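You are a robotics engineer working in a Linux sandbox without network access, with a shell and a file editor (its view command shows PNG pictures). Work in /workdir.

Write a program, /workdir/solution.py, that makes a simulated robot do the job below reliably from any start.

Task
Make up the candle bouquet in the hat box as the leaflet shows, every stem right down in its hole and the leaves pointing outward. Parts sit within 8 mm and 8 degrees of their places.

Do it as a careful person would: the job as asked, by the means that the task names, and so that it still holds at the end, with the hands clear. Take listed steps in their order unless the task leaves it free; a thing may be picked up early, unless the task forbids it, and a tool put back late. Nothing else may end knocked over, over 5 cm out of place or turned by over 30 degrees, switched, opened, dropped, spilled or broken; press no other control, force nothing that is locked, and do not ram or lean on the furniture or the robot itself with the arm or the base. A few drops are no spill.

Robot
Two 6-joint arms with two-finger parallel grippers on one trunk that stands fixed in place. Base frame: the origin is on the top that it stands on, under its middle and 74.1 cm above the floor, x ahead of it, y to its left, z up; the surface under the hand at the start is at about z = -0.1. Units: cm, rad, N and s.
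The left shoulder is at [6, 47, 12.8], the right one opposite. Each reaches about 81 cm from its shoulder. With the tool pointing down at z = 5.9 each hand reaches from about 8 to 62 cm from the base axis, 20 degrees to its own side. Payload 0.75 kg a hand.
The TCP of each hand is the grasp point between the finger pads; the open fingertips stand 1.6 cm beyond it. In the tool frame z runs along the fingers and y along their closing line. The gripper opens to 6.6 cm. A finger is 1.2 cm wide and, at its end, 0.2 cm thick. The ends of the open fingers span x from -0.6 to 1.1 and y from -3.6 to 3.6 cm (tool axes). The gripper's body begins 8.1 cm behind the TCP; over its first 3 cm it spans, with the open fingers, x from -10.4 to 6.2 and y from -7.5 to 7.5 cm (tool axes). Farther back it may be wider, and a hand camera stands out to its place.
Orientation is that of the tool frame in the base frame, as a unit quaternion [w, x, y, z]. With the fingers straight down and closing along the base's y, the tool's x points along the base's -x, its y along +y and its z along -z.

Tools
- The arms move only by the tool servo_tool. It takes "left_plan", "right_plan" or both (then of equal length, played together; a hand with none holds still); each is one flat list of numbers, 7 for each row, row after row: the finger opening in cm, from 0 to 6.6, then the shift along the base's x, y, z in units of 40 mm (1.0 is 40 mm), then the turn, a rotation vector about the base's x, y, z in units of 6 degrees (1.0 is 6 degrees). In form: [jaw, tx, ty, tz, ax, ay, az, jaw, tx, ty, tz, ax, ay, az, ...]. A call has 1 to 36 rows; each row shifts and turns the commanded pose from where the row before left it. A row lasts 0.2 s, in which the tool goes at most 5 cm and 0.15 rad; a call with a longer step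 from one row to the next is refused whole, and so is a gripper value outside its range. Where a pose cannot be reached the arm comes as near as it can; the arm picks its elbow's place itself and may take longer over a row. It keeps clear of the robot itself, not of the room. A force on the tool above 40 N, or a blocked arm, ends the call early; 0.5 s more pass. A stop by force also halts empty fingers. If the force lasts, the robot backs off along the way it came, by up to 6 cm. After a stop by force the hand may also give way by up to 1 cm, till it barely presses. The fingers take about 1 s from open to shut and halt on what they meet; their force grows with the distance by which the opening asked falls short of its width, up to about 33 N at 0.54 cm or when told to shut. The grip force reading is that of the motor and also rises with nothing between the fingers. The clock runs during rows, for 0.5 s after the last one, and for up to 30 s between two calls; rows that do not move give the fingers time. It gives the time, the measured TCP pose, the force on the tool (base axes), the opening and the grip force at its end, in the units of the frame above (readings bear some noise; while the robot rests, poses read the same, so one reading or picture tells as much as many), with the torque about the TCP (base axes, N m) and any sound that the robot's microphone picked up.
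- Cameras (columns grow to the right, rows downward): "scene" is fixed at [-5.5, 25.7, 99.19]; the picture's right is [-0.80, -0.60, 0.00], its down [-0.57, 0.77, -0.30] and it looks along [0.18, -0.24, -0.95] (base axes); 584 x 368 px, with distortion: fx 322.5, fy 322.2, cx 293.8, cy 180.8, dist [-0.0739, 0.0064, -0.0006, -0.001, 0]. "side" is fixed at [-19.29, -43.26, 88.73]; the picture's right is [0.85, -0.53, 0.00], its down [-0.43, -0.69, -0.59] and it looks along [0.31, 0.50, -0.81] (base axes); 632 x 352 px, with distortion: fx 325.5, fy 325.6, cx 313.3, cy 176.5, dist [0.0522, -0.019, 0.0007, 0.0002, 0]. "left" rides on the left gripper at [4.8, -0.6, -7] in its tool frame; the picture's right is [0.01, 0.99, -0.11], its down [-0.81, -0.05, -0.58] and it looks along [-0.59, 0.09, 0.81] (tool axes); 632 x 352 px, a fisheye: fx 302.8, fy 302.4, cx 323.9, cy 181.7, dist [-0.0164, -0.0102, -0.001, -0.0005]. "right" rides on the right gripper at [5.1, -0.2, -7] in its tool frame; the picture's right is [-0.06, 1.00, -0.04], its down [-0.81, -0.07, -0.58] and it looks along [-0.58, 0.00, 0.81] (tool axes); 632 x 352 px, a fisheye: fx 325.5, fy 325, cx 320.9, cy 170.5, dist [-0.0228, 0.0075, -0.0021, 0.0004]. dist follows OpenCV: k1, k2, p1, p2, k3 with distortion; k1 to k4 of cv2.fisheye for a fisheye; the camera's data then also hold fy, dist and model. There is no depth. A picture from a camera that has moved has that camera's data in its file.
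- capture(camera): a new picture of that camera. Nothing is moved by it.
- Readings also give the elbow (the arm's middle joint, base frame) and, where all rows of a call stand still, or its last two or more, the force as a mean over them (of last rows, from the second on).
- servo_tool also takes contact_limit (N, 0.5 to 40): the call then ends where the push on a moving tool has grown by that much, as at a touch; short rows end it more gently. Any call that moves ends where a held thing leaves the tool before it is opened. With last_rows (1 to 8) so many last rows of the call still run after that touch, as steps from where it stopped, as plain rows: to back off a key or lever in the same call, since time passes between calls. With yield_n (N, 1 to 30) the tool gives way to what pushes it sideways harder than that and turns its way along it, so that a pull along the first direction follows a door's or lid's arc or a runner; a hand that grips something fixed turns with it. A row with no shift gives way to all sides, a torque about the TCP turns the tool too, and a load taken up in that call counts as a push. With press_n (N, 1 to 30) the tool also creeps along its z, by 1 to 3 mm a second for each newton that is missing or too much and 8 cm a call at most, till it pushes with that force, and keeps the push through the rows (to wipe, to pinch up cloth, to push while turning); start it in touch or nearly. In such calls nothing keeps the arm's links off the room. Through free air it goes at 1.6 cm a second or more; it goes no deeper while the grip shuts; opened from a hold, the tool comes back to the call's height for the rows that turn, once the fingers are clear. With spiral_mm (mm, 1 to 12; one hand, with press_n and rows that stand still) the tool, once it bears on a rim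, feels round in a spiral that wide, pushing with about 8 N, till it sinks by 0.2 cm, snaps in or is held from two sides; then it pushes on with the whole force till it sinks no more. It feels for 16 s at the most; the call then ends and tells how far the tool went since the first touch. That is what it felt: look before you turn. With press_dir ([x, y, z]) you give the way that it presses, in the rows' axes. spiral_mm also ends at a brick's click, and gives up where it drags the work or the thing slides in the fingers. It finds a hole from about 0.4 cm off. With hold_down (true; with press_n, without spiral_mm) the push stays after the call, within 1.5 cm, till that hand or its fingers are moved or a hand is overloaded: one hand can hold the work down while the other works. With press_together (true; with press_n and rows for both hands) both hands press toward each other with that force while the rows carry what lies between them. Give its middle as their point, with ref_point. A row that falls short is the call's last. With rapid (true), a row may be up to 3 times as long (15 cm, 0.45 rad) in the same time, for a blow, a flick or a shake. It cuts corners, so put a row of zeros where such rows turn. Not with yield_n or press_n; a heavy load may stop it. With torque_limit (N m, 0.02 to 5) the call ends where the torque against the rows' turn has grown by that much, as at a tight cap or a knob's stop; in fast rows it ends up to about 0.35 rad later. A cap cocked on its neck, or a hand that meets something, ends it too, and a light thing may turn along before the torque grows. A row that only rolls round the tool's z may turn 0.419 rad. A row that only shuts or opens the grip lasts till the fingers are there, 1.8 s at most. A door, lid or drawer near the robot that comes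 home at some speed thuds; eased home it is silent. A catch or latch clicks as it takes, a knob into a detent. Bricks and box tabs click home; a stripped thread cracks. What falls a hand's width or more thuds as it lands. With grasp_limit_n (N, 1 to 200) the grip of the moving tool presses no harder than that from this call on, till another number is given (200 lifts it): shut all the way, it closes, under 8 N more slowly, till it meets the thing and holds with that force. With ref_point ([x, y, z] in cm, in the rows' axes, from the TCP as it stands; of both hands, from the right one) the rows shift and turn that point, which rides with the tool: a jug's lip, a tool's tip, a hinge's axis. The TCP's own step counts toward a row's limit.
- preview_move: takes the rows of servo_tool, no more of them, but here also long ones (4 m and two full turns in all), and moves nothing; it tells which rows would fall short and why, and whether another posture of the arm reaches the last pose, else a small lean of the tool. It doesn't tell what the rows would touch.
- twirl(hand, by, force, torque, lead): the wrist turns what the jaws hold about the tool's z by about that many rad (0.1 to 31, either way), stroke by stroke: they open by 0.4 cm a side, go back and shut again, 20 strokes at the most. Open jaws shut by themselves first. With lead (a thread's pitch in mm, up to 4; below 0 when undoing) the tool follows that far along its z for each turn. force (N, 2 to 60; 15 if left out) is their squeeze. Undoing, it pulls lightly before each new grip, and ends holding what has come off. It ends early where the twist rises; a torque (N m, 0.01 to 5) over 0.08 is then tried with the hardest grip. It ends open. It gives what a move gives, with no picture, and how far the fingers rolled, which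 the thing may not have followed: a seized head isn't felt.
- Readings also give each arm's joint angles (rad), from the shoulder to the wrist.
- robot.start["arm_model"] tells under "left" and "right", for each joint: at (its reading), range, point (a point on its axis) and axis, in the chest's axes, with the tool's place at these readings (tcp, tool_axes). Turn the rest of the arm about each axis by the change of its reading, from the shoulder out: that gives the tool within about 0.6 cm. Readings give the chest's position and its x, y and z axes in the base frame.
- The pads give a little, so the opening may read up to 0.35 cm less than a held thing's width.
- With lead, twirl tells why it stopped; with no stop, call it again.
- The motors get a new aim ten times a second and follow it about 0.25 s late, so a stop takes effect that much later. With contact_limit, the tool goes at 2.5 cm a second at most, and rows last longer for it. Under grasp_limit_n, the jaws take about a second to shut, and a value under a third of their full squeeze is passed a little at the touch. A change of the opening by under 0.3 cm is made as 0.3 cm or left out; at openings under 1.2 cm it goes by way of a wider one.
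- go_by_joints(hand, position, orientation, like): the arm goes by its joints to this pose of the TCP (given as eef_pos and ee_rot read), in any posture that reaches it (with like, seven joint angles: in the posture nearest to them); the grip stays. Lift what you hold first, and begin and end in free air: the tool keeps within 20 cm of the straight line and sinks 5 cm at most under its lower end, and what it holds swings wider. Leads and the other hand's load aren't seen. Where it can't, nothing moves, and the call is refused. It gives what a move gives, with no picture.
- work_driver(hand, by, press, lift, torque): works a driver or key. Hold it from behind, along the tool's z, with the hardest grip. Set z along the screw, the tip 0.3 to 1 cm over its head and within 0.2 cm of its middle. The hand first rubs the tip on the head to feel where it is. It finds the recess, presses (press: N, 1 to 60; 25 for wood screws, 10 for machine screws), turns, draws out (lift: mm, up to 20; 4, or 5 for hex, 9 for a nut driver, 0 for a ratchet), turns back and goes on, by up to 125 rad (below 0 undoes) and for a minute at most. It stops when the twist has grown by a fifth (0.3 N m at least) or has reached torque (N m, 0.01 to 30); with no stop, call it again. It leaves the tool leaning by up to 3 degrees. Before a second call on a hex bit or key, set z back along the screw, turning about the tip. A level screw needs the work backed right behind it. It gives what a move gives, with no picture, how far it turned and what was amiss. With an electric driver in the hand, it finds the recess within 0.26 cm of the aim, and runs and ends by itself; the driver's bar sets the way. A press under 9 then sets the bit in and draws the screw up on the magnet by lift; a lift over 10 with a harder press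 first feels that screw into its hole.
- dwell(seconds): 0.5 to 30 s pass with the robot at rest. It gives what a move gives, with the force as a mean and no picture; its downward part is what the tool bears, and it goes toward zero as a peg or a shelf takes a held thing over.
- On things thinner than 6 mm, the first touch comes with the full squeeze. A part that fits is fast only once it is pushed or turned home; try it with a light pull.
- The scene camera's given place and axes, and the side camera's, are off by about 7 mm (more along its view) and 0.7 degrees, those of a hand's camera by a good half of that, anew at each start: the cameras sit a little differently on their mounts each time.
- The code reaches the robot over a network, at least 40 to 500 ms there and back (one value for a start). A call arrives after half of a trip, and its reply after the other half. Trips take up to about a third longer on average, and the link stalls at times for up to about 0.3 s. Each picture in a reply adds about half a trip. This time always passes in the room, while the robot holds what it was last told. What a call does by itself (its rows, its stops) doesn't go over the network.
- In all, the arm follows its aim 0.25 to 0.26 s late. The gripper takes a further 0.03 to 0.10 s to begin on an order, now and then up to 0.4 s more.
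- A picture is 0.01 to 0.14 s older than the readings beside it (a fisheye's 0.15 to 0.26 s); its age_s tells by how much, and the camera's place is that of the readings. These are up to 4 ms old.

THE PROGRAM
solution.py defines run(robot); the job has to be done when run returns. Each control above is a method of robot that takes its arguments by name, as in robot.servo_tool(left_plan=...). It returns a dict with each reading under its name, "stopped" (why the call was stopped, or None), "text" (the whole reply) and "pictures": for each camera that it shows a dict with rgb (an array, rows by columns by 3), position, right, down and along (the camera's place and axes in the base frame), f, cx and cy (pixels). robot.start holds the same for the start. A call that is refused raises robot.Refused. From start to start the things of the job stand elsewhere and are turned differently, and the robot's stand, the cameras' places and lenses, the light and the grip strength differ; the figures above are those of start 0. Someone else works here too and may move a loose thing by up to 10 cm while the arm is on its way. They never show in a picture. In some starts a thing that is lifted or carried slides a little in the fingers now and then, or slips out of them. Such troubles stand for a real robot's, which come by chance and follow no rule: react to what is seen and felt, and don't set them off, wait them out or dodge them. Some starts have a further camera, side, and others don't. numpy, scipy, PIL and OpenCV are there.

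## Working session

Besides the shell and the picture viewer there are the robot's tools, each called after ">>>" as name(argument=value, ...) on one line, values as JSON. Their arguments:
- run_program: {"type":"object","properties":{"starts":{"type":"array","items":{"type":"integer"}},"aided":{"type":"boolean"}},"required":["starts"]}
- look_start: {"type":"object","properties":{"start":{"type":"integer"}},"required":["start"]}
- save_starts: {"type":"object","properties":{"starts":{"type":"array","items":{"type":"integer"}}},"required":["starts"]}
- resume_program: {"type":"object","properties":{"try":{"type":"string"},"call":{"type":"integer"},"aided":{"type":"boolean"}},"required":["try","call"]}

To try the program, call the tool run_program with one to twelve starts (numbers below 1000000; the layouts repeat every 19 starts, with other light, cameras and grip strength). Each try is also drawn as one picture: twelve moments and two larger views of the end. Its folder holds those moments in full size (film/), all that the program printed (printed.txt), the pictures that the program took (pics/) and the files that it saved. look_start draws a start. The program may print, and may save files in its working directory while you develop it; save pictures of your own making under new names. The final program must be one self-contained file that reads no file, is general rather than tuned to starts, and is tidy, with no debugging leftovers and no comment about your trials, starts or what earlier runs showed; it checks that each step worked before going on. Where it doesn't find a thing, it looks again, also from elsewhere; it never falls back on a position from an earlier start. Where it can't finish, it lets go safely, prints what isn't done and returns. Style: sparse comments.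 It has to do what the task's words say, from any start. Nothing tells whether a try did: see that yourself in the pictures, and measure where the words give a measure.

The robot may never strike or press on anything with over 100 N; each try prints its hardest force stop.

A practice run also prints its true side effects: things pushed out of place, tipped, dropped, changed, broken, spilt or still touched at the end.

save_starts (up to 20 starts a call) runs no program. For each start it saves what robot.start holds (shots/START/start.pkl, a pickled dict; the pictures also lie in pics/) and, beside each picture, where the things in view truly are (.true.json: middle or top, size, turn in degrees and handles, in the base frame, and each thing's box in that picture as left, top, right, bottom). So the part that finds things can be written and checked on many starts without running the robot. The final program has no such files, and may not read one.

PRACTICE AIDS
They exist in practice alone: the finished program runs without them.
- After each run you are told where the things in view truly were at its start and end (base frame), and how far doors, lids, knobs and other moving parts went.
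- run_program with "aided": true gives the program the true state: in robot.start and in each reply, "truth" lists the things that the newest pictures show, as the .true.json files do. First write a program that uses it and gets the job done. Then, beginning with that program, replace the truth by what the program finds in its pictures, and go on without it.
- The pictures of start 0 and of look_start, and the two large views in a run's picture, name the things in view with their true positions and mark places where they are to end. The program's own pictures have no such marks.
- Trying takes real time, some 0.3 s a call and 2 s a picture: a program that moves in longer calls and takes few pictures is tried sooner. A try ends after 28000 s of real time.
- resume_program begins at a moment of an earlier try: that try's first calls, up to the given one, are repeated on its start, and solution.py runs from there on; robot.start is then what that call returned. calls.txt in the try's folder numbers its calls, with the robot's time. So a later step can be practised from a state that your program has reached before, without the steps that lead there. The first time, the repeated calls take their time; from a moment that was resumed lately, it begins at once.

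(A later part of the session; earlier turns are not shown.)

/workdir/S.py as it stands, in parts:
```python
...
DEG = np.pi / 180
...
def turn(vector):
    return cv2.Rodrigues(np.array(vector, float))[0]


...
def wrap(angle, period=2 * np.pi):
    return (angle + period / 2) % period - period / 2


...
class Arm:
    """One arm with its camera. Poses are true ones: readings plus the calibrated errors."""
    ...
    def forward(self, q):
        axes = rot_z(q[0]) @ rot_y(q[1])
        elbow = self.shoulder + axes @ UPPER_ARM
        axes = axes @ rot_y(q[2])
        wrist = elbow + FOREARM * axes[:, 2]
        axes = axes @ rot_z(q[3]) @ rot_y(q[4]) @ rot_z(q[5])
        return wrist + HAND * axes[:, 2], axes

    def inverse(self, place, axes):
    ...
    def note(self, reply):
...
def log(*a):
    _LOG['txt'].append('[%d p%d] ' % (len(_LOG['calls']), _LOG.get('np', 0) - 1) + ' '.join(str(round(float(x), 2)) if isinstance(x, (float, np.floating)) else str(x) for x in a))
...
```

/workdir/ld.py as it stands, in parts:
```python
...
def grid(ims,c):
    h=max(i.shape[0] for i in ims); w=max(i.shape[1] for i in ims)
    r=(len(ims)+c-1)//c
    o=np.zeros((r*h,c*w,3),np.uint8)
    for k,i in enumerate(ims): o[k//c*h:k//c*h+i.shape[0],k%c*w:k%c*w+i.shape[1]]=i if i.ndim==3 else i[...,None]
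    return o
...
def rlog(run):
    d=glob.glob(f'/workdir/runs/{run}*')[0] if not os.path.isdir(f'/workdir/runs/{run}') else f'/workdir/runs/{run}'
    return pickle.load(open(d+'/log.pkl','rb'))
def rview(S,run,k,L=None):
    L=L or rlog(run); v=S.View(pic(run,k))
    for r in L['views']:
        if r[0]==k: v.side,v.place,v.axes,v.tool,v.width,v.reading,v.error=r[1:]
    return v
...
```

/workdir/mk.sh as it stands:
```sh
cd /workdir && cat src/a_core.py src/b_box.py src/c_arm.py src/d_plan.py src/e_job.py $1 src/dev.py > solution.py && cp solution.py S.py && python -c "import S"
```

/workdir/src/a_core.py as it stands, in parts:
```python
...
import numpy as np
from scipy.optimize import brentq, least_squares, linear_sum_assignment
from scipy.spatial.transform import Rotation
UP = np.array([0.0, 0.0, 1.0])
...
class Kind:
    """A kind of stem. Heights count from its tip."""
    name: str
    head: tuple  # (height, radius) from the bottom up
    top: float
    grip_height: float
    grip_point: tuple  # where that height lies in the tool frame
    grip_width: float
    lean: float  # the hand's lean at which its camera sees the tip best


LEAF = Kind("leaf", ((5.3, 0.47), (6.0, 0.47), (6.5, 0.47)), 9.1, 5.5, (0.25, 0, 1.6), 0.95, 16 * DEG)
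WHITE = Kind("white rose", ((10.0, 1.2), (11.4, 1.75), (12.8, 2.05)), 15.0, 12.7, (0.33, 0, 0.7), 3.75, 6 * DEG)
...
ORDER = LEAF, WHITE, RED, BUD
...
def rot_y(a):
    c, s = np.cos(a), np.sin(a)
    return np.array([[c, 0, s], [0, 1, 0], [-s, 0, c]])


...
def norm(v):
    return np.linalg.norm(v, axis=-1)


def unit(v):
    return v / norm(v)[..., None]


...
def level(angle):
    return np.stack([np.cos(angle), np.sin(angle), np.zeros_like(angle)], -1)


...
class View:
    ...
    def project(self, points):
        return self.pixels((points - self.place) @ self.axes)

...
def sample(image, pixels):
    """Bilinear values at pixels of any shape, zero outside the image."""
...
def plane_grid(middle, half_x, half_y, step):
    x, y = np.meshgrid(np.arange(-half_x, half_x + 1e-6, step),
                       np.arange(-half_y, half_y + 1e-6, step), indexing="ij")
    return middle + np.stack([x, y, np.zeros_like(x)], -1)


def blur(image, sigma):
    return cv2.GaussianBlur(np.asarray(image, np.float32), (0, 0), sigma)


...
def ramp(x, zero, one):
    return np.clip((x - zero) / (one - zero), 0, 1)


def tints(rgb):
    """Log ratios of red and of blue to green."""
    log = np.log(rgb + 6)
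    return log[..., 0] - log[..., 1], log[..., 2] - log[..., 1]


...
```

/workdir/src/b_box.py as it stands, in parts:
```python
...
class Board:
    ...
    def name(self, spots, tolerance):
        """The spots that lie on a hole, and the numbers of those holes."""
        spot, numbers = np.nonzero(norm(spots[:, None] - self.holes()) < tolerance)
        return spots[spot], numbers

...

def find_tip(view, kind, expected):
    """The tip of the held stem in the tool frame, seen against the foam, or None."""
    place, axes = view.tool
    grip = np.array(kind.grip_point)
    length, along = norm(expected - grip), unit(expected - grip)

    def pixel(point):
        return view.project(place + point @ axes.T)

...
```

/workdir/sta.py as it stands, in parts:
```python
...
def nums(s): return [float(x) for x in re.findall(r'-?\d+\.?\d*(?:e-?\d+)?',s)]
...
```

View /workdir/v/a.png

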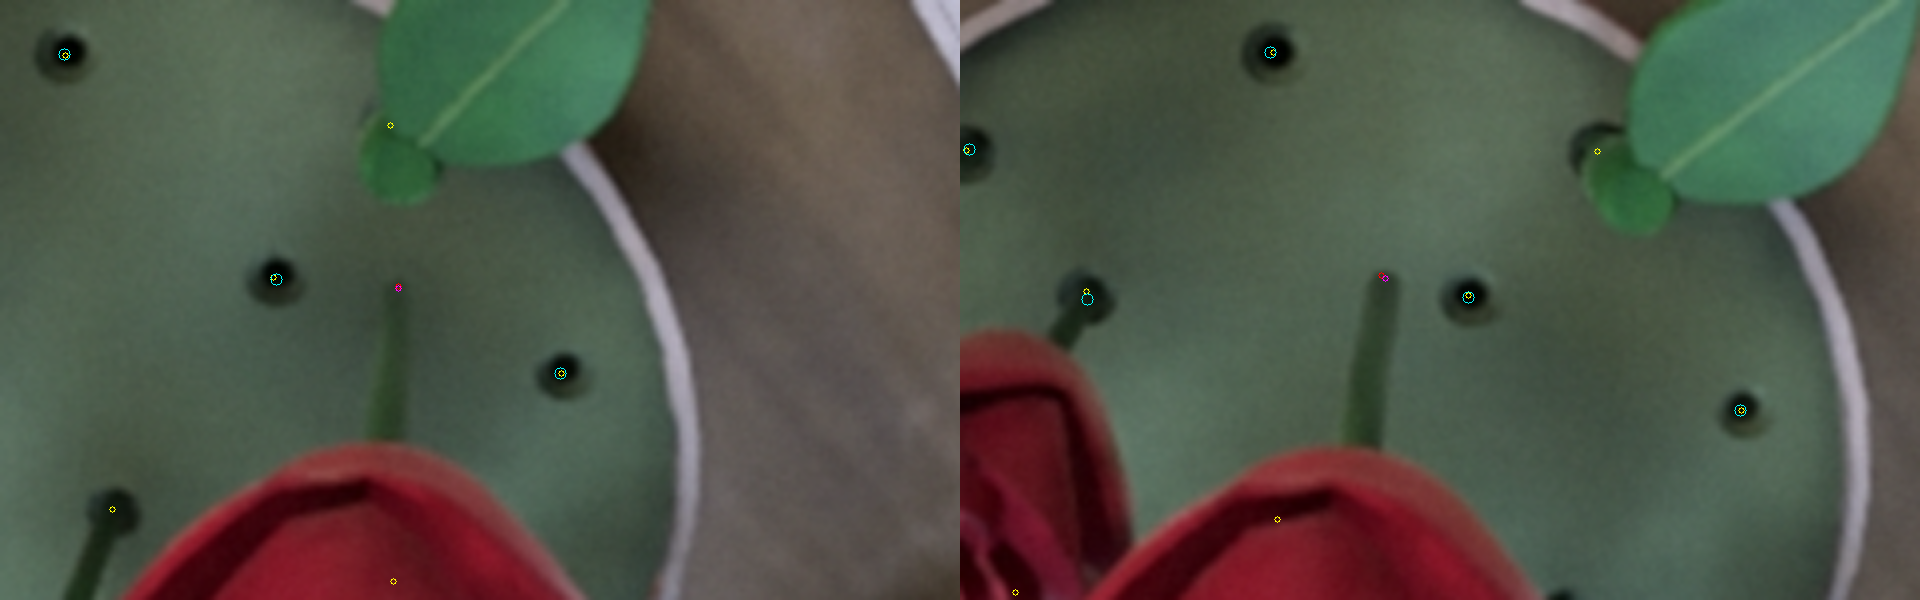

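```bash
cd /workdir && cat > tcmd.py <<'E'
from ld import *
import S,sys
from S import *
def trace(run,side):
    L=rlog(run)
    class R: start=L['start']
    arm=Arm(R,side); P,A=arm.forward(arm.reading); out=[]
    for c,(n,k,d) in enumerate(L['calls']):
        if n=='servo_tool' and side+'_plan' in k:
            rows=np.array(k[side+'_plan']).reshape(-1,7)
            for r in rows: P=P+4*r[1:4]; A=turn(r[4:]*6*DEG)@A
            arm.note(d); out.append((c+1,len(rows),P-arm.forward(arm.reading)[0],wrap(arm.inverse(P,A)-arm.reading),arm.reading.copy(),4*rows[:,1:4].sum(0),d))
    return out
if __name__=='__main__':
    o=trace(sys.argv[1],sys.argv[2])
    for x in o:
        if int(sys.argv[3])<=x[0]<=int(sys.argv[4]) or x[0]%40==0: print(x[0],x[1],x[2],(x[3]*1000).round(),x[4][:3],x[5])
E
python tcmd.py 017_start23 left 374 416; grep -E "MOVE" runs/017_start23/log.txt | cut -c1-120
```

```text
160 3 [-0.14 -0.3  -0.58] [  -0.  -61.  128.    0. -111.   22.] [-1.37  0.59  0.58] [-5.2  -3.99 -0.62]
200 3 [-0.04 -0.33 -0.97] [ -0.  39. -41.  -9.  24.   2.] [-1.3   0.68  1.04] [0. 0. 0.]
320 8 [ 0.12 -0.33  0.98] [-14. -16. -10.  24.  -5. -21.] [-0.96  0.06  1.77] [-0.12  0.16  5.22]
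360 12 [-0.13  0.17 -0.34] [-19. -16.  27.  27. -26. -24.] [-1.07 -0.28  1.92] [ 5.38 24.56  0.1 ]
374 7 [ 0.15 -0.35 -0.46] [-14.  11.   4.  24. -12. -11.] [-1.1  -0.13  1.46] [-0.13  0.24 14.34]
375 19 [-0.21 -0.19 -0.44] [-12. -61. 122.  23. -96.  16.] [-1.13  0.5   0.56] [  1.89 -12.75   0.78]
377 4 [ 0.07 -0.17 -0.21] [ -7. -47.  96.  19. -85.   8.] [-1.17  0.53  0.6 ] [ 0.67 -6.53 -1.77]
378 7 [-0.17 -0.2  -0.29] [-11. -55. 114.  21. -94.   1.] [-1.17  0.77  0.53] [  0.97  -2.5  -10.98]
380 4 [-0.42 -0.04  0.69] [-15. -59.  85.  24. -70.  -3.] [-1.19  0.74  0.64] [-1.46  0.77 -0.68]
381 2 [-0.08 -0.23 -0.3 ] [-10. -42.  88.  22. -80.   1.] [-1.2   0.77  0.59] [-0.09 -0.34 -0.89]
382 2 [-0.06 -0.04  1.99] [ -9. -76.  73.  21. -72.   1.] [-1.2   0.74  0.67] [0.07 0.5  1.6 ]
383 2 [ 0.06 -0.13  1.57] [ -6. -59.  56.  17. -63.  -2.] [-1.2   0.72  0.68] [ 0.09 -0.07  0.33]
384 2 [ 0.07 -0.26 -0.21] [ -7. -37.  76.  19. -75.  -4.] [-1.19  0.73  0.6 ] [ 0.17 -0.23 -0.38]
385 2 [-0.06  0.02  1.93] [ -8. -84.  90.  22. -84.   2.] [-1.19  0.73  0.63] [-0.13  0.32  1.4 ]
386 2 [-0.07 -0.33 -0.1 ] [-10. -37.  72.  20. -74.  -3.] [-1.19  0.73  0.61] [-0.01 -0.41 -1.44]
387 2 [-0.04 -0.03  1.93] [ -9. -76.  76.  22. -76.   1.] [-1.19  0.73  0.65] [0.05 0.39 1.23]
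388 4 [-0.12 -0.13  1.21] [-12. -68.  84.  25. -86.   0.] [-1.19  0.7   0.71] [-0.1  -0.1  -1.44]
390 2 [-0.16 -0.34 -0.21] [-13. -33.  69.  22. -70.  -7.] [-1.19  0.72  0.63] [ 0.04 -0.25  0.09]
391 2 [-0.17 -0.29 -0.27] [-13. -34.  72.  25. -69.  -5.] [-1.21  0.74  0.6 ] [-0.11  0.18 -0.46]
392 2 [-0.16 -0.04  1.92] [-10. -79.  82.  20. -77.  -2.] [-1.21  0.75  0.62] [-0.17  0.34  1.46]
393 2 [-0.15 -0.06  1.25] [-10. -77. 102.  20. -90.  -2.] [-1.21  0.74  0.57] [ 0.09 -0.15  0.76]
394 2 [-0.18 -0.06  1.85] [-12. -75.  76.  24. -75.   1.] [-1.21  0.72  0.66] [-0.2   0.13 -0.43]
395 2 [ 0.04 -0.27 -0.07] [ -8. -30.  57.  20. -62.  -2.] [-1.21  0.71  0.66] [ 0.27 -0.22 -1.68]
396 2 [ 0.15 -0.34 -0.21] [ -6. -25.  54.  18. -62.  -1.] [-1.21  0.74  0.61] [ 0.15 -0.06 -0.05]
397 2 [ 0.13 -0.32 -0.24] [ -6. -40.  83.  18. -83.   4.] [-1.21  0.76  0.58] [ 0.12 -0.18 -0.11]
398 2 [-0.05 -0.    1.71] [ -8. -76.  84.  21. -76.   3.] [-1.21  0.76  0.6 ] [-0.1   0.27  1.2 ]
399 2 [-0.16 -0.16  1.06] [-10. -62.  80.  18. -76.  -5.] [-1.21  0.75  0.62] [-0.12 -0.15 -0.92]
400 2 [-0.08 -0.26  0.39] [-11. -50.  79.  22. -78.  -2.] [-1.21  0.75  0.62] [-0.   -0.06 -0.66]
402 3 [-0.22 -0.01  2.14] [-11. -80.  76.  20. -71.   0.] [-1.21  0.74  0.6 ] [-0.18  0.4   3.09]
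403 6 [-0.31  0.77  1.79] [  -8. -122.  161.   22. -120.    3.] [-1.21  0.55  0.53] [-0.86  2.88 12.16]
404 3 [-0.28  0.76  1.05] [ -7. -89. 112.  24. -78.  13.] [-1.13  0.46  0.62] [0.5  6.16 0.28]
406 3 [-0.13 -0.31 -0.3 ] [-14. -55. 110.  28. -99.   1.] [-1.18  0.49  0.61] [-0.83 -5.33 -1.76]
407 8 [-0.3   0.06  1.7 ] [-12. -79.  84.  20. -81.   1.] [-1.19  0.65  0.76] [  0.73  -2.29 -10.94]
409 4 [-0.21 -0.4  -0.29] [-11. -34.  73.  16. -75.   2.] [-1.18  0.73  0.62] [ 0.7  -1.71 -1.85]
410 2 [-0.23 -0.31 -0.28] [-11. -43.  88.  18. -81.   2.] [-1.18  0.76  0.58] [-0.06 -0.13 -0.54]
411 2 [-0.21  0.03  1.4 ] [-11. -84. 106.  23. -90.   5.] [-1.18  0.76  0.59] [-0.03  0.3   1.49]
412 2 [-0.01  0.09  1.91] [ -7. -84.  90.  23. -80.   4.] [-1.18  0.75  0.61] [0.16 0.16 0.09]
413 2 [-0.01  0.14  1.81] [ -5. -85.  96.  19. -81.   4.] [-1.18  0.75  0.59] [0.01 0.01 0.49]
414 2 [-0.    0.15  1.55] [ -6. -86. 105.  23. -88.   9.] [-1.18  0.75  0.6 ] [ 0.08  0.13 -0.4 ]
415 5 [-0.17  0.01  1.76] [-10. -77.  80.  22. -74.   7.] [-1.18  0.74  0.68] [-0.1  -0.24 -1.51]
416 3 [-0.23 -0.07  1.6 ] [-11. -69.  72.  19. -70.   6.] [-1.18  0.72  0.74] [-0.06 -0.06 -1.2 ]
440 2 [-0.1  -0.01  0.7 ] [-12. -14.  -2.  25.   1. -21.] [-1.37  0.25  1.5 ] [-0.05  0.11  0.19]
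[59 p29] MOVE leaf right slot 1 hole 9 cost 0.28 [  16.    -0.9 -180. ]
[85 p35] MOVE leaf right slot 0 hole 10 cost 19.02 [  32.    19.1 -160. ]
[116 p42] MOVE leaf left slot 1 hole 7 cost 0.55 [  16.      0.56 -180.  ]
[143 p48] MOVE leaf left slot 3 hole 8 cost 0.66 [  16.      0.06 -180.  ]
[176 p54] MOVE leaf left slot 0 hole 6 cost 1.61 [ 18.    -5.94 175.  ]
[225 p68] MOVE white rose right slot 7 hole 0 cost 0.0 [   6. -120. -105.]
[248 p73] MOVE red rose right slot 6 hole 5 cost 0.4 [ 8. 15.  0.]
[278 p78] MOVE red rose right slot 4 hole 4 cost 7.07 [18. 90.  0.]
[308 p83] MOVE red rose left slot 6 hole 2 cost 0.01 [  6. 135.   0.]
[334 p88] MOVE red rose left slot 7 hole 3 cost 0.26 [  6. 150.   0.]
[358 p93] MOVE red rose left slot 4 hole 1 cost 5.83 [  8. 120.  30.]
[420 p102] MOVE bud left slot 5 hole 12 cost 0.8 [ 10. 135.   0.]
[446 p107] MOVE bud left slot 2 hole 11 cost 0.91 [ 10. 120.   0.]
[471 p112] MOVE bud right slot 5 hole 15 cost 0.93 [  10. -165.    0.]
[499 p117] MOVE bud right slot 3 hole 13 cost 0.96 [  10. -180.    0.]
[526 p122] MOVE bud right slot 2 hole 14 cost 8.69 [ 22. 120.   0.]
```

```bash
cd /workdir && python - <<'E'
from tcmd import *
for run in sorted(glob.glob('runs/017*'))+sorted(glob.glob('runs/016*')):
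    run=run[5:]
    for side in ('left','right'):
        o=trace(run,side); rows=[];el=[]
        class R: start=rlog(run)['start']
        arm=Arm(R,side)
        for a,b,c in zip(o,o[1:],o[2:]):
            if c[1]>5 or norm(c[5])>3: continue
            d1,d2=b[4]-a[4],c[4]-b[4]; out=norm((arm.forward(c[4])[0]-arm.shoulder)[:2])
            if d1[1]*d2[1]<0 and min(abs(d1[1]),abs(d2[1]))>.003: rows.append((out,(c[3]-b[3])[1]*np.sign(d2[1])/2/(0.0055+0.00024*out)))
            if d1[2]*d2[2]<0 and min(abs(d1[2]),abs(d2[2]))>.003: el.append((out,(c[3]-b[3])[2]*np.sign(d2[2])/2/0.008))
        rows=np.array(rows); el=np.array(el)
        f=lambda R:' '.join('%.2f(%d)'%(np.median(R[m,1]),m.sum()) if (m:=(R[:,0]>lo)&(R[:,0]<=hi)).any() else '  -  ' for lo,hi in ((0,30),(30,44),(44,50),(50,70)))
        print(run[4:],side[0],f(rows),' | elbow',f(el))
E
```

```text
start17 l   -   -0.16(1) 0.99(2) 0.72(8)  | elbow 0.86(3)   -   0.46(12) 0.62(20)
start17 r   -   0.31(3) 1.13(2)   -    | elbow 0.63(1) 1.04(4) 0.87(3)   -  
start18 l   -     -   0.80(1) 0.26(2)  | elbow   -   0.58(5) 1.06(6) 0.84(4)
start18 r 0.91(1) 1.18(3) 0.19(1) -0.03(1)  | elbow 0.72(1) 0.92(4) 1.11(2)   -  
start20 l 1.27(1) 1.05(3)   -     -    | elbow   -   1.01(7)   -   1.69(1)
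start20 r   -     -   0.96(3) 1.00(3)  | elbow   -   0.79(1) 0.85(9) 0.92(10)
start23 l 1.28(1)   -   -0.07(2) 0.52(8)  | elbow 0.87(3) 1.08(1) 0.62(5) 0.59(21)
start23 r   -   0.71(2) 0.71(1)   -    | elbow   -   0.75(6)   -     -  
start31 l   -   1.07(4) 0.99(2) 0.68(1)  | elbow 0.60(3) 0.77(7) 1.24(3) 1.17(2)
start31 r   -     -   0.50(5) 1.14(1)  | elbow 0.70(4) 1.10(1) 0.65(10) 0.66(5)
start32 l   -     -   0.23(4) 0.02(1)  | elbow 0.69(1) 1.09(3) 1.21(4) 1.03(8)
start32 r   -   0.60(1) 0.76(1) 0.02(2)  | elbow 0.58(1) 0.85(5) 0.90(2) 0.88(4)
start38 l   -   0.01(1) 0.48(2) 0.67(1)  | elbow   -   0.91(4) 1.57(1) 1.26(1)
start38 r   -   -0.08(1) 0.85(2) -0.13(1)  | elbow 0.80(2) 0.98(1) 0.99(8) 0.91(3)
start46 l   -   0.99(1) 0.56(3) 0.77(3)  | elbow   -     -   1.31(7) 1.27(4)
start46 r   -   -0.14(2) 1.06(3) 0.39(2)  | elbow 0.61(1) 0.65(8) 0.59(8) 0.48(3)
start12 l   -   0.99(16) 0.53(1) 0.47(1)  | elbow 0.52(2) 1.00(28) 0.40(4) 0.48(1)
start12 r   -     -   0.67(2) 0.54(13)  | elbow 0.61(1) 0.62(1) 0.67(8) 0.92(17)
start14 l 1.14(1) 0.65(2) 0.04(5) 0.57(9)  | elbow 0.03(1) 1.17(4) 0.87(13) 0.90(14)
start14 r 1.20(2) -0.04(5) 0.16(1) 0.47(1)  | elbow 0.64(7) 0.69(8) 1.06(6) 0.79(6)
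start15 l   -   0.07(3)   -     -    | elbow 0.68(1) 0.88(10) 0.51(5)   -  
start15 r   -     -   0.67(8) 0.74(1)  | elbow   -   0.69(3) 0.77(17) 0.51(2)
start16 l   -     -   0.09(6) 0.01(3)  | elbow 0.69(2) 0.82(4) 0.85(14) 0.68(7)
start16 r   -   0.14(2) 0.68(5)   -    | elbow   -   1.02(11) 1.21(7)   -  
```

```bash
cd /workdir && cat > ts.py <<'E'
from ld import *
from sta import nums
import sys
R=[]
for run in [r[5:] for a in sys.argv[1:] for r in sorted(glob.glob(f'runs/{a}*'))]:
    L=rlog(run); cur=[]
    for t in L['txt']:
        if not t.startswith('['): continue
        h,b=t.split(']',1); w=b.split()[0]; c=int(h[1:].split()[0])
        if w=='MOVE': side='left' if 'left' in b else 'right'
        if w=='settle': cur.append(nums(b))
        else:
            if cur and w in('in','width'): 
                a=np.array(cur); R.append((w=='in',L['calls'][c-2][2][side+'_joint angles'][3],len(cur),a[:,2].max(),np.hypot(*a[-1,:2]),np.hypot(*a[:,:2].T).max()))
            cur=[]
R=np.array(R); np.set_printoptions(precision=2,suppress=True)
for k in (1,0):
  for lo,hi in ((0,.7),(.7,.85),(.85,1),(1,1.3),(1.3,3)):
    m=(R[:,0]==k)&(R[:,1]>lo)&(R[:,1]<=hi)
    if m.any(): print(k,lo,m.sum(),'n',R[m,2].mean().round(1),'low',np.percentile(R[m,3],(50,90,100)),'final',np.percentile(R[m,4],(50,90,100)),'maxxy',np.percentile(R[m,5],(50,90,100)))
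E
python ts.py 016 017
```

```text
Traceback (most recent call last):
  File "/workdir/ts.py", line 14, in <module>
    a=np.array(cur); R.append((w=='in',L['calls'][c-2][2][side+'_joint angles'][3],len(cur),a[:,2].max(),np.hypot(*a[-1,:2]),np.hypot(*a[:,:2].T).max()))
                                       ~~~~~~~~~~~~~~~~~~^^^^^^^^^^^^^^^^^^^^^^
KeyError: 'left_joint angles'
```

```bash
cd /workdir && sed -i "s/L\['calls'\]\[c-2\]/L['calls'][c-1]/" ts.py && python ts.py 016 017
```

```text
1 0 2 n 6.5 low [0.55 0.57 0.58] final [0.11 0.15 0.16] maxxy [0.22 0.23 0.23]
1 0.7 2 n 7.0 low [1.04 1.46 1.56] final [0.17 0.25 0.27] maxxy [0.38 0.42 0.43]
1 0.85 12 n 2.4 low [0.01 0.37 0.42] final [0.06 0.08 0.13] maxxy [0.14 0.21 0.36]
1 1 78 n 3.3 low [0.17 0.41 0.66] final [0.05 0.08 0.46] maxxy [0.16 0.29 0.69]
1 1.3 133 n 3.2 low [0.19 0.42 0.99] final [0.05 0.08 0.28] maxxy [0.16 0.31 0.41]
0 1.3 191 n 2.2 low [0.07 0.22 0.41] final [0.06 0.09 0.1 ] maxxy [0.13 0.23 0.34]
```

```bash
cd /workdir && cp -r src old/src_017 && python - <<'E'
import re
p='src/a_core.py'; s=open(p).read()
s=s.replace('''    top: float
    grip_height''','''    crown: tuple  # (height, radius) of the head's top face
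    top: float
    grip_height''')
a=s.index('LEAF = Kind('); b=s.index('ORDER = ')
s=s[:a]+'''LEAF = Kind("leaf", ((5.3, 0.47), (6.0, 0.47), (6.5, 0.47)), (7.0, 0.45), 9.1,
            5.5, (0.25, 0, 1.6), 0.95, 16 * DEG)
WHITE = Kind("white rose", ((10.0, 1.2), (11.4, 1.75), (12.8, 2.05)), (13.7, 1.1), 15.0,
             12.7, (0.33, 0, 0.7), 3.75, 6 * DEG)
RED = Kind("red rose", ((7.5, 1.3), (9.0, 1.75), (10.6, 2.1)), (11.4, 1.1), 13.0,
           10.4, (0.33, 0, 0.7), 3.8, 6 * DEG)
BUD = Kind("bud", ((6.0, 0.7), (7.2, 1.1), (8.4, 1.25), (9.6, 1.15)), (9.9, 0.65), 10.8,
           8.4, (0.33, 0, 0.7), 2.2, 8 * DEG)
'''+s[b:]
s=s.replace('least_squares, linear_sum_assignment','least_squares, linear_sum_assignment, minimize')
open(p,'w').write(s)
p='src/b_box.py'; s=open(p).read()
s=s.replace('''def find_tip(view''','''def head_points(kind, tip):
    """Points on the top of a held stem's head and on its camera's side, in the tool frame."""
    heights, radii = np.array([*kind.head, kind.crown]).T
    height, around = np.meshgrid(np.linspace(kind.grip_height - 1, heights[-1], 36), np.linspace(-0.8, 0.8, 21))
    side = 0.95 * np.interp(height, heights, radii)[..., None] * level(around) + height[..., None] * UP
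    top = plane_grid(heights[-1] * UP, 0.8 * radii[-1], 0.8 * radii[-1], radii[-1] / 14)
    up = unit(kind.grip_point - tip)
    across = unit(np.cross(up, (1, 0, 0)))
    return tip + np.vstack([*side, *top]) @ np.array([np.cross(across, up), across, up])


def follow_head(before, after, kind, tip):
    """Where a held stem's tip has gone in the tool frame, going by its head, and the fit (up to 1)."""
    points, grip = head_points(kind, tip), np.array(kind.grip_point)

    def moved(points, motion):
        return (points - grip) @ rot_y(motion[3] / 3).T + grip + motion[:3]

    @functools.cache
    def texture(view, sigma):
        light = np.log(view.rgb.sum(2) + 30)
        return np.tanh((blur(light, sigma) - blur(light, 3 * sigma)) / 0.06)

    def pattern(view, points, sigma):
        values = sample(texture(view, sigma), view.project(view.tool[0] + points @ view.tool[1].T))
        return unit(values - values.mean() + 1e-9)

    def fit(motion, sigma):
        return pattern(before, points, sigma) @ pattern(after, moved(points, motion), sigma)

    def cost(motion, sigma):
        return motion ** 2 @ (0.5, 0.5, 0.02, 0.5) - fit(motion, sigma)

    rough = min((np.r_[slide * unit(grip - tip) + (x, 0, 0), 0]
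                 for slide in np.arange(-0.8, 2.6, 0.1) for x in np.arange(-0.5, 0.6, 0.1)),
                key=lambda motion: cost(motion, 2.0))
    motion = minimize(cost, rough, (1.2,), "Nelder-Mead",
                      options={"initial_simplex": rough + 0.06 * np.eye(5, 4), "xatol": 0.002}).x
    log('   head', moved(tip, motion) - tip, motion, fit(motion, 1.2))
    return moved(tip, motion), fit(motion, 1.2)


def find_tip(view''')
open(p,'w').write(s)
E
sh mk.sh; cat > tk.py <<'E'
import S,sys,time
from S import *
from ld import *
from sta import nums
from multiprocessing import Pool
def one(run):
    L=rlog(run); last=None; out=[]; bl=[]
    T=[t for t in L['obj'] if t[0]=='tip']
    for t in T:
        kind={k.name:k for k in ORDER}[t[2][0]]
        if last==t[2][3]: continue
        last=t[2][3]
        b=rview(S,run,t[1],L); h=rview(S,run,t[1]-1,L)
        tip,f=follow_head(h,b,kind,t[2][1]); out.append((ORDER.index(kind),*(tip-t[2][1]),f,b.width-h.width))
    for x in L['txt']:
        if 'BLOCKED' in x:
            k=int(x.split('p')[1].split(']')[0]); t=[t for t in T if t[1]<k][-1]; kind={k.name:k for k in ORDER}[t[2][0]]
            a,b=rview(S,run,t[1],L),rview(S,run,k,L)
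            tip,f=follow_head(a,b,kind,t[2][1]); bl.append('%s %s %s -> %s %.2f dw %.2f'%(run,kind.name[0],x,tip-t[2][1],f,b.width-a.width))
    return out,bl
if __name__=='__main__':
    R=Pool(4).map(one,[r[5:] for a in sys.argv[1:] for r in sorted(glob.glob(f'runs/{a}*'))])
    O=np.array([o for r in R for o in r[0]])
    for k in range(4):
        m=(O[:,0]==k)&(abs(O[:,5])<.02); q=lambda a:np.percentile(a,(0,5,50,95,100))
        print(k,m.sum(),'dx',q(O[m,1]),'dz',q(O[m,3]),'fit',q(O[m,4]))
    print(O[(O[:,5]<-.045)])
    for r in R: print(*r[1],sep='\n')
E
time python tk.py 016 017 | grep -v '^$'
```

```text
0 59 dx [-0.4  -0.18 -0.    0.08  0.51] dz [-0.72 -0.1   0.    0.17  0.79] fit [0.45 0.64 0.86 0.97 0.99]
1 12 dx [-0.09 -0.07 -0.02  0.02  0.02] dz [-0.01 -0.01  0.01  0.02  0.02] fit [0.88 0.89 0.94 0.95 0.95]
2 56 dx [-0.14 -0.06 -0.    0.12  0.17] dz [-0.07 -0.05  0.    0.02  0.06] fit [0.84 0.86 0.95 0.97 0.98]
3 54 dx [-0.12 -0.06 -0.    0.06  0.1 ] dz [-0.05 -0.03  0.    0.04  0.12] fit [0.76 0.8  0.9  0.96 0.97]
[[ 2.    0.02 -0.02 -0.62  0.83 -0.1 ]
 [ 2.   -0.13 -0.02 -0.26  0.84 -0.09]]
016_start12 l [178 p54]    BLOCKED 2.02 [ 0.2 -0.   0. ] 0.01 -> [ 0.08 -0.01 -0.08] 0.84 dw 0.00
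016_start12 l [203 p61]    BLOCKED 0.14 [-0.83  0.25  0.  ] 1.06 -> [ 0.14  0.01 -0.06] 0.95 dw 0.00
016_start12 w [241 p69]    BLOCKED 0.02 [-0.48 -0.21  0.  ] 0.71 -> [ 0.43 -0.02 -0.25] 0.88 dw 0.00
016_start12 w [247 p70]    BLOCKED 0.01 [-0.2 -0.   0. ] 0.4 -> [ 0.58 -0.02 -0.31] 0.89 dw -0.03
016_start12 w [259 p73]    BLOCKED 0.01 [-0.3  -0.19  0.  ] 0.53 -> [ 0.4  -0.01 -0.27] 0.91 dw 0.00
016_start12 w [267 p74]    BLOCKED 2.12 [-0.44  0.05  0.  ] 0.64 -> [ 0.59 -0.02 -0.39] 0.89 dw 0.00
016_start12 r [362 p94]    BLOCKED -0.12 [ 0.32 -0.02  0.  ] 0.12 -> [ 0.31  0.02 -0.23] 0.85 dw 0.00
016_start12 r [367 p95]    BLOCKED -0.08 [ 0.47 -0.03  0.  ] 0.27 -> [ 0.41  0.03 -0.33] 0.82 dw 0.00
016_start12 r [387 p99]    BLOCKED 1.66 [ 0.35 -0.16 -0.  ] 0.22 -> [ 0.02 -0.   -0.  ] 0.97 dw 0.00
016_start12 r [440 p111]    BLOCKED 0.01 [0.21 0.17 0.  ] 0.17 -> [ 0.38 -0.01 -0.25] 0.83 dw -0.03
016_start12 b [475 p117]    BLOCKED 0.03 [0.26 0.04 0.  ] 0.07 -> [ 0.24  0.03 -0.09] 0.88 dw 0.00
016_start12 b [479 p118]    BLOCKED 0.06 [-0.72  0.33  0.  ] 0.97 -> [ 0.04  0.07 -0.08] 0.72 dw 0.00
016_start12 b [490 p121]    BLOCKED 1.94 [0.39 0.02 0.  ] 0.19 -> [ 0.08 -0.   -0.06] 0.95 dw 0.00
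016_start12 b [662 p201]    BLOCKED 1.89 [ 0.3  -0.02  0.  ] 0.1 -> [ 0.02 -0.    0.  ] 0.96 dw 0.00
016_start14 l [82 p34]    BLOCKED 0.13 [ 0.11 -0.2   0.  ] 0.22 -> [ 0.1  -0.   -0.04] 0.87 dw 0.00
016_start14 l [86 p35]    BLOCKED 0.14 [-0.44 -0.44  0.  ] 0.78 -> [ 0.17 -0.01 -0.07] 0.87 dw 0.00
016_start14 l [184 p57]    BLOCKED 1.97 [ 0.18 -0.11  0.  ] 0.11 -> [-0.08  0.01  0.04] 0.73 dw 0.00
016_start14 w [271 p78]    BLOCKED 1.66 [ 0.32 -0.02  0.  ] 0.12 -> [-0.15  0.    0.06] 0.94 dw 0.00
016_start14 r [292 p84]    BLOCKED -0.06 [0.72 0.1  0.  ] 0.53 -> [ 0.19  0.02 -0.15] 0.84 dw -0.02
016_start14 r [352 p95]    BLOCKED 0.66 [ 0.65 -0.5   0.  ] 0.67 -> [ 0.38 -0.08 -0.98] 0.52 dw -0.08
016_start14 r [393 p102]    BLOCKED 1.01 [0.14 0.16 0.  ] 0.17 -> [ 0.18 -0.03 -0.72] 0.79 dw -0.07
016_start14 r [423 p108]    BLOCKED -0.13 [-0.39  0.13  0.  ] 0.6 -> [ 0.07  0.01 -0.07] 0.94 dw 0.00
016_start14 r [434 p109]    BLOCKED 0.05 [ 0.39 -0.14  0.  ] 0.24 -> [ 0.04  0.01 -0.08] 0.92 dw 0.00
016_start14 r [451 p113]    BLOCKED 2.37 [ 0.39  0.16 -0.  ] 0.25 -> [ 0.02 -0.   -0.01] 0.95 dw -0.01
016_start14 b [478 p119]    BLOCKED 2.21 [ 0.3 -0.2  0. ] 0.22 -> [ 0.02 -0.01 -0.05] 0.89 dw 0.00
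016_start14 b [512 p131]    BLOCKED -0.16 [ 0.67 -0.4   0.  ] 0.61 -> [ 0.1   0.04 -0.06] 0.81 dw -0.01
016_start14 b [523 p132]    BLOCKED 1.62 [ 0.3  -0.08  0.  ] 0.12 -> [ 0.26  0.04 -0.1 ] 0.82 dw -0.01
016_start14 b [559 p144]    BLOCKED 2.13 [ 0.27 -0.04  0.  ] 0.08 -> [ 0.01 -0.01 -0.06] 0.92 dw 0.00
016_start14 b [585 p150]    BLOCKED 2.06 [-0.1  -0.06  0.  ] 0.31 -> [ 0.09  0.01 -0.02] 0.83 dw -0.01
016_start15 l [104 p40]    BLOCKED 2.08 [ 0.23 -0.09  0.  ] 0.09 -> [ 0.13 -0.01 -0.09] 0.74 dw 0.00
016_start15 l [131 p47]    BLOCKED 2.07 [0.25 0.09 0.  ] 0.11 -> [ 0.01 -0.    0.  ] 0.97 dw 0.00
016_start15 l [160 p54]    BLOCKED 2.11 [ 0.17 -0.12  0.  ] 0.13 -> [ 0.01 -0.   -0.08] 0.81 dw 0.00
016_start15 l [193 p62]    BLOCKED 2.55 [0.12 0.02 0.  ] 0.08 -> [-0.13 -0.01  0.1 ] 0.78 dw -0.03
016_start15 w [224 p70]    BLOCKED 1.71 [0.36 0.04 0.  ] 0.17 -> [ 0.18  0.   -0.1 ] 0.98 dw 0.00
016_start15 r [245 p76]    BLOCKED -0.05 [0.48 0.17 0.  ] 0.33 -> [ 0.19  0.01 -0.11] 0.92 dw -0.02
016_start15 r [251 p77]    BLOCKED -0.0 [0.79 0.37 0.  ] 0.7 -> [ 0.21  0.02 -0.15] 0.90 dw -0.04
016_start15 r [263 p80]    BLOCKED 1.66 [0.33 0.03 0.  ] 0.13 -> [-0.01 -0.    0.01] 0.96 dw 0.00
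016_start15 r [286 p86]    BLOCKED 2.67 [ 0.21  0.27 -0.  ] 0.27 -> [-0.04  0.    0.  ] 0.96 dw 0.00
016_start15 r [310 p92]    BLOCKED 2.22 [ 0.37 -0.    0.  ] 0.17 -> [ 0.08 -0.   -0.08] 0.96 dw 0.00
016_start15 b [385 p108]    BLOCKED 1.63 [ 0.39 -0.03  0.  ] 0.2 -> [ 0.06 -0.   -0.01] 0.94 dw 0.00
016_start15 b [413 p114]    BLOCKED 2.03 [0.23 0.03 0.  ] 0.04 -> [ 0.11 -0.03 -2.1 ] 0.61 dw -0.46
016_start15 b [450 p126]    BLOCKED 0.05 [0.12 0.13 0.  ] 0.15 -> [ 0.12  0.02 -0.06] 0.78 dw 0.00
016_start15 b [457 p127]    BLOCKED 0.09 [-0.46  0.26  0.  ] 0.71 -> [ 0.37  0.05 -0.15] 0.64 dw 0.00
016_start15 b [471 p130]    BLOCKED 2.28 [ 0.29 -0.03  0.  ] 0.09 -> [-0.03 -0.    0.01] 0.91 dw 0.00
016_start15 b [494 p136]    BLOCKED 1.69 [0.29 0.04 0.  ] 0.1 -> [-0.03  0.01 -0.02] 0.94 dw 0.00
016_start16 l [80 p34]    BLOCKED 0.72 [-0.83 -0.17  0.  ] 1.05 -> [-0.4   0.04 -1.  ] 0.34 dw 0.02
016_start16 l [114 p41]    BLOCKED -0.1 [0.86 0.4  0.  ] 0.77 -> [-0.11  0.01 -0.06] 0.61 dw 0.00
016_start16 l [144 p48]    BLOCKED 1.43 [0.34 0.02 0.  ] 0.14 -> [ 0.05  0.01 -0.  ] 0.96 dw 0.00
016_start16 l [177 p56]    BLOCKED 1.91 [0.29 0.1  0.  ] 0.13 -> [0.04 0.01 0.  ] 0.77 dw 0.00
016_start16 l [209 p64]    BLOCKED 1.52 [0.26 0.08 0.  ] 0.1 -> [-0.06 -0.01  0.  ] 0.94 dw 0.00
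016_start16 r [260 p76]    BLOCKED -0.03 [ 0.17 -0.15  0.  ] 0.16 -> [ 0.28 -0.01 -0.19] 0.89 dw 0.00
016_start16 r [265 p77]    BLOCKED 0.04 [ 0.02 -0.24  0.  ] 0.3 -> [ 0.42 -0.03 -0.42] 0.78 dw -0.02
016_start16 r [277 p80]    BLOCKED 1.94 [ 0.32 -0.05  0.  ] 0.13 -> [ 0.03 -0.   -0.06] 0.92 dw 0.00
016_start16 r [355 p96]    BLOCKED -0.04 [0.18 0.03 0.  ] 0.04 -> [ 0.13  0.02 -0.12] 0.90 dw 0.00
016_start16 r [364 p97]    BLOCKED -0.0 [-0.65  0.35  0.  ] 0.92 -> [ 0.22  0.03 -0.21] 0.83 dw 0.00
016_start16 r [401 p105]    BLOCKED 0.36 [0.28 0.01 0.  ] 0.09 -> [-0.1  -0.04 -0.45] 0.67 dw -0.19
016_start16 r [406 p106]    BLOCKED 0.42 [ 0.27 -0.04  0.  ] 0.08 -> [-0.38 -0.05 -0.41] 0.65 dw -0.21
016_start16 r [426 p110]    BLOCKED 2.65 [0.32 0.02 0.  ] 0.12 -> [-0.01  0.   -0.01] 0.93 dw 0.00
016_start16 b [450 p116]    BLOCKED 2.56 [ 0.28 -0.16  0.  ] 0.18 -> [-0.06 -0.    0.01] 0.87 dw 0.00
016_start16 b [539 p138]    BLOCKED 2.3 [0.22 0.03 0.  ] 0.03 -> [ 0.12  0.02 -0.05] 0.77 dw 0.00
017_start17 l [143 p47]    BLOCKED 1.53 [0.29 0.12 0.  ] True -> [ 0.15 -0.01 -0.08] 0.94 dw 0.00
017_start17 b [482 p114]    BLOCKED 0.12 [-0.39  0.07  0.  ] False -> [-0.08  0.03  0.03] 0.91 dw 0.00
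017_start17 b [490 p115]    BLOCKED 1.09 [-0.41  0.08  0.  ] False -> [ 0.3   0.05 -1.16] 0.61 dw -0.21
017_start17 b [509 p119]    BLOCKED 1.51 [-0.55 -0.14  0.  ] False -> [ 0.2  -0.01 -0.71] 0.62 dw -0.09
017_start18 l [81 p34]    BLOCKED 0.16 [0.25 0.04 0.  ] False -> [ 0.05 -0.01 -0.1 ] 0.88 dw 0.00
017_start23 r [389 p98]    BLOCKED 0.11 [-0.51 -0.28  0.  ] True -> [ 0.18 -0.02 -0.27] 0.88 dw -0.04
017_start23 r [401 p99]    BLOCKED -0.06 [0.64 0.02 0.  ] True -> [ 0.15 -0.02 -0.27] 0.87 dw -0.04
real	0m20.052s
user	0m37.994s
sys	0m0.524s
```

```bash
cd /workdir && python - <<'E'
from tk import *
ims=[]
for run in [r[5:] for r in sorted(glob.glob('runs/01[67]*'))]:
    L=rlog(run); last=None
    for t in [t for t in L['obj'] if t[0]=='tip' and t[2][0]=='leaf']:
        if last==t[2][3]: continue
        last=t[2][3]
        b=rview(S,run,t[1],L); h=rview(S,run,t[1]-1,L)
        tip,f=follow_head(h,b,LEAF,t[2][1])
        if norm(tip-t[2][1])>.25 or f<.6:
            print(run,t[1],tip-t[2][1],f)
            for v in (h,b):
                P,A=v.tool; px=v.project(P+head_points(LEAF,t[2][1])@A.T); c=int(px[:,0].mean())
                im=cv2.resize(v.rgb[40:300,c-50:c+50].astype(np.uint8),None,fx=2,fy=2)
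                if v is b:
                  for p in px[::5]: cv2.circle(im,(int((p[0]-c+50)*2),int((p[1]-40)*2)),0,(0,255,255),1)
                ims.append(im)
for k in (33,34):
    im=pic('016_start16',k)['rgb']; ims.append(cv2.resize(im[40:300,260:360],None,fx=2,fy=2))
sv('a',grid(ims,8))
E
```

```text
017_start18 58 [ 0.51 -0.05 -0.72] 0.45107433
017_start20 39 [-0.4   0.01  0.31] 0.7891452
017_start23 39 [-0.26  0.    0.79] 0.48196527
017_start31 54 [0.05 0.01 0.06] 0.5893998
017_start46 40 [-0.31  0.02  0.28] 0.6476437
```

View /workdir/v/a.png

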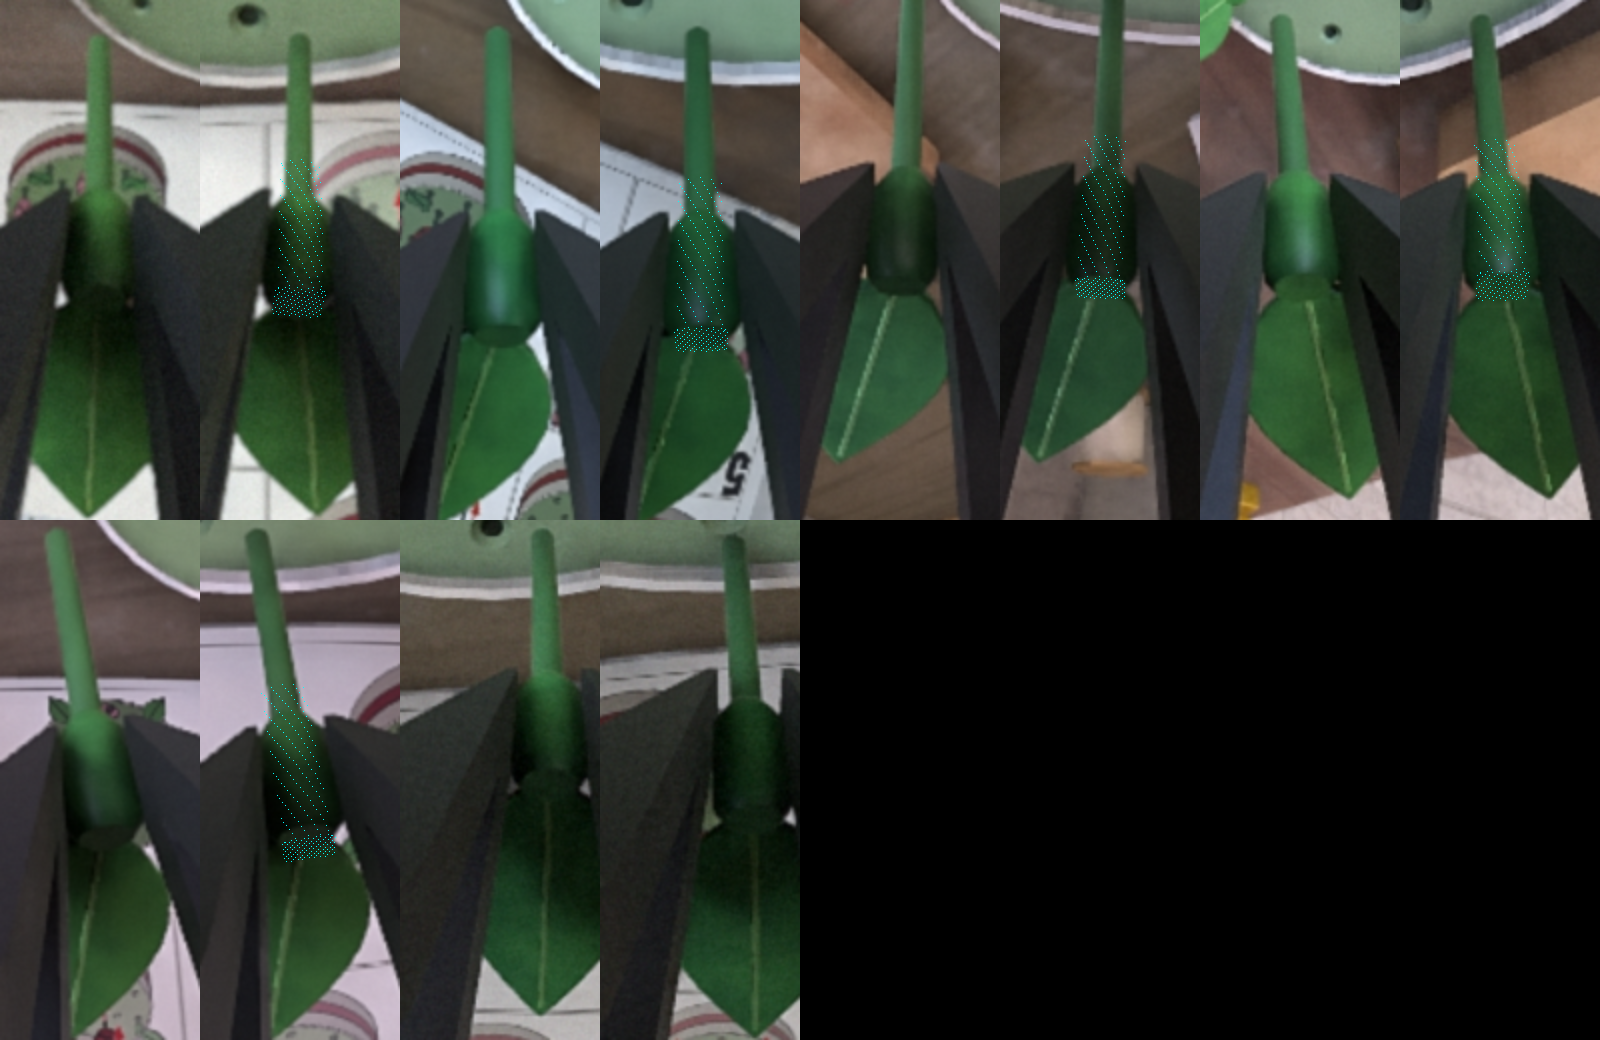

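```bash
cd /workdir && python - <<'E'
from tk import *
def fh(before, after, kind, tip, mode):
    heights, radii = np.array([*kind.head, kind.crown]).T
    height, around = np.meshgrid(np.linspace(kind.grip_height - 1.2, mode[1], 36), np.linspace(-1, 1, 21))
    side = np.stack([0*height+.15,around*mode[2],height],-1)
    up = unit(kind.grip_point - tip); across = unit(np.cross(up, (1, 0, 0)))
    points= tip + np.vstack([*side]) @ np.array([np.cross(across, up), across, up])
    def tex(v):
        g=ramp(np.maximum(*tints(blur(v.rgb,1.0))),-.05,-mode[0]); return g
    A,B=tex(before),tex(after)
    def pat(v,im,p):
        x=sample(im,v.project(v.tool[0]+p@v.tool[1].T)); return unit(x-x.mean(-1,keepdims=True)+1e-9)
    ss=np.arange(-.8,2.6,.05); f=np.max([pat(after,B,points+ss[:,None,None]*up+(0,y,0))@pat(before,A,points) for y in (-.05,0,.05)],0)
    return ss[f.argmax()],f.max()
modes=[(.25,6.6,.45),(.4,6.6,.45),(.25,7.2,.5),(.25,6.2,.45),(.15,6.4,.45)]
R=[]
for run in [r[5:] for r in sorted(glob.glob('runs/01[567]*'))]:
    L=rlog(run); last=None
    for t in [t for t in L['obj'] if t[0]=='tip' and t[2][0]=='leaf']:
        if last==t[2][3]: continue
        last=t[2][3]
        b=rview(S,run,t[1],L); h=rview(S,run,t[1]-1,L)
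        if h.width>1.2: continue
        R.append([fh(h,b,LEAF,t[2][1],m) for m in modes])
R=np.array(R)
for i,m in enumerate(modes): print(m,np.percentile(R[:,i,0],(0,5,50,95,100)),np.percentile(R[:,i,1],(0,5,50,95,100)))
run='016_start16';L=rlog(run);t=[t for t in L['obj'] if t[0]=='tip'][0]
print([fh(rview(S,run,33,L),rview(S,run,34,L),LEAF,t[2][1],m) for m in modes])
E
```

```text
(0.25, 6.6, 0.45) [-0.15 -0.1   0.    0.11  2.2 ] [0.63 0.84 0.98 1.   1.  ]
(0.4, 6.6, 0.45) [-0.15 -0.1   0.    0.1   0.15] [0.67 0.91 0.97 0.99 1.  ]
(0.25, 7.2, 0.5) [-0.15 -0.05  0.    0.05  0.05] [0.64 0.84 0.96 0.99 0.99]
(0.25, 6.2, 0.45) [-0.15 -0.1   0.    0.11  2.2 ] [0.7  0.84 0.98 1.   1.  ]
(0.15, 6.4, 0.45) [-0.15 -0.1   0.    0.15  2.2 ] [0.53 0.82 0.97 1.   1.  ]
[(np.float64(0.6500000000000012), np.float32(0.9554688)), (np.float64(0.6500000000000012), np.float32(0.9649262)), (np.float64(0.6000000000000012), np.float32(0.9083599)), (np.float64(0.6500000000000012), np.float32(0.9532312)), (np.float64(0.6500000000000012), np.float32(0.94919103))]
```

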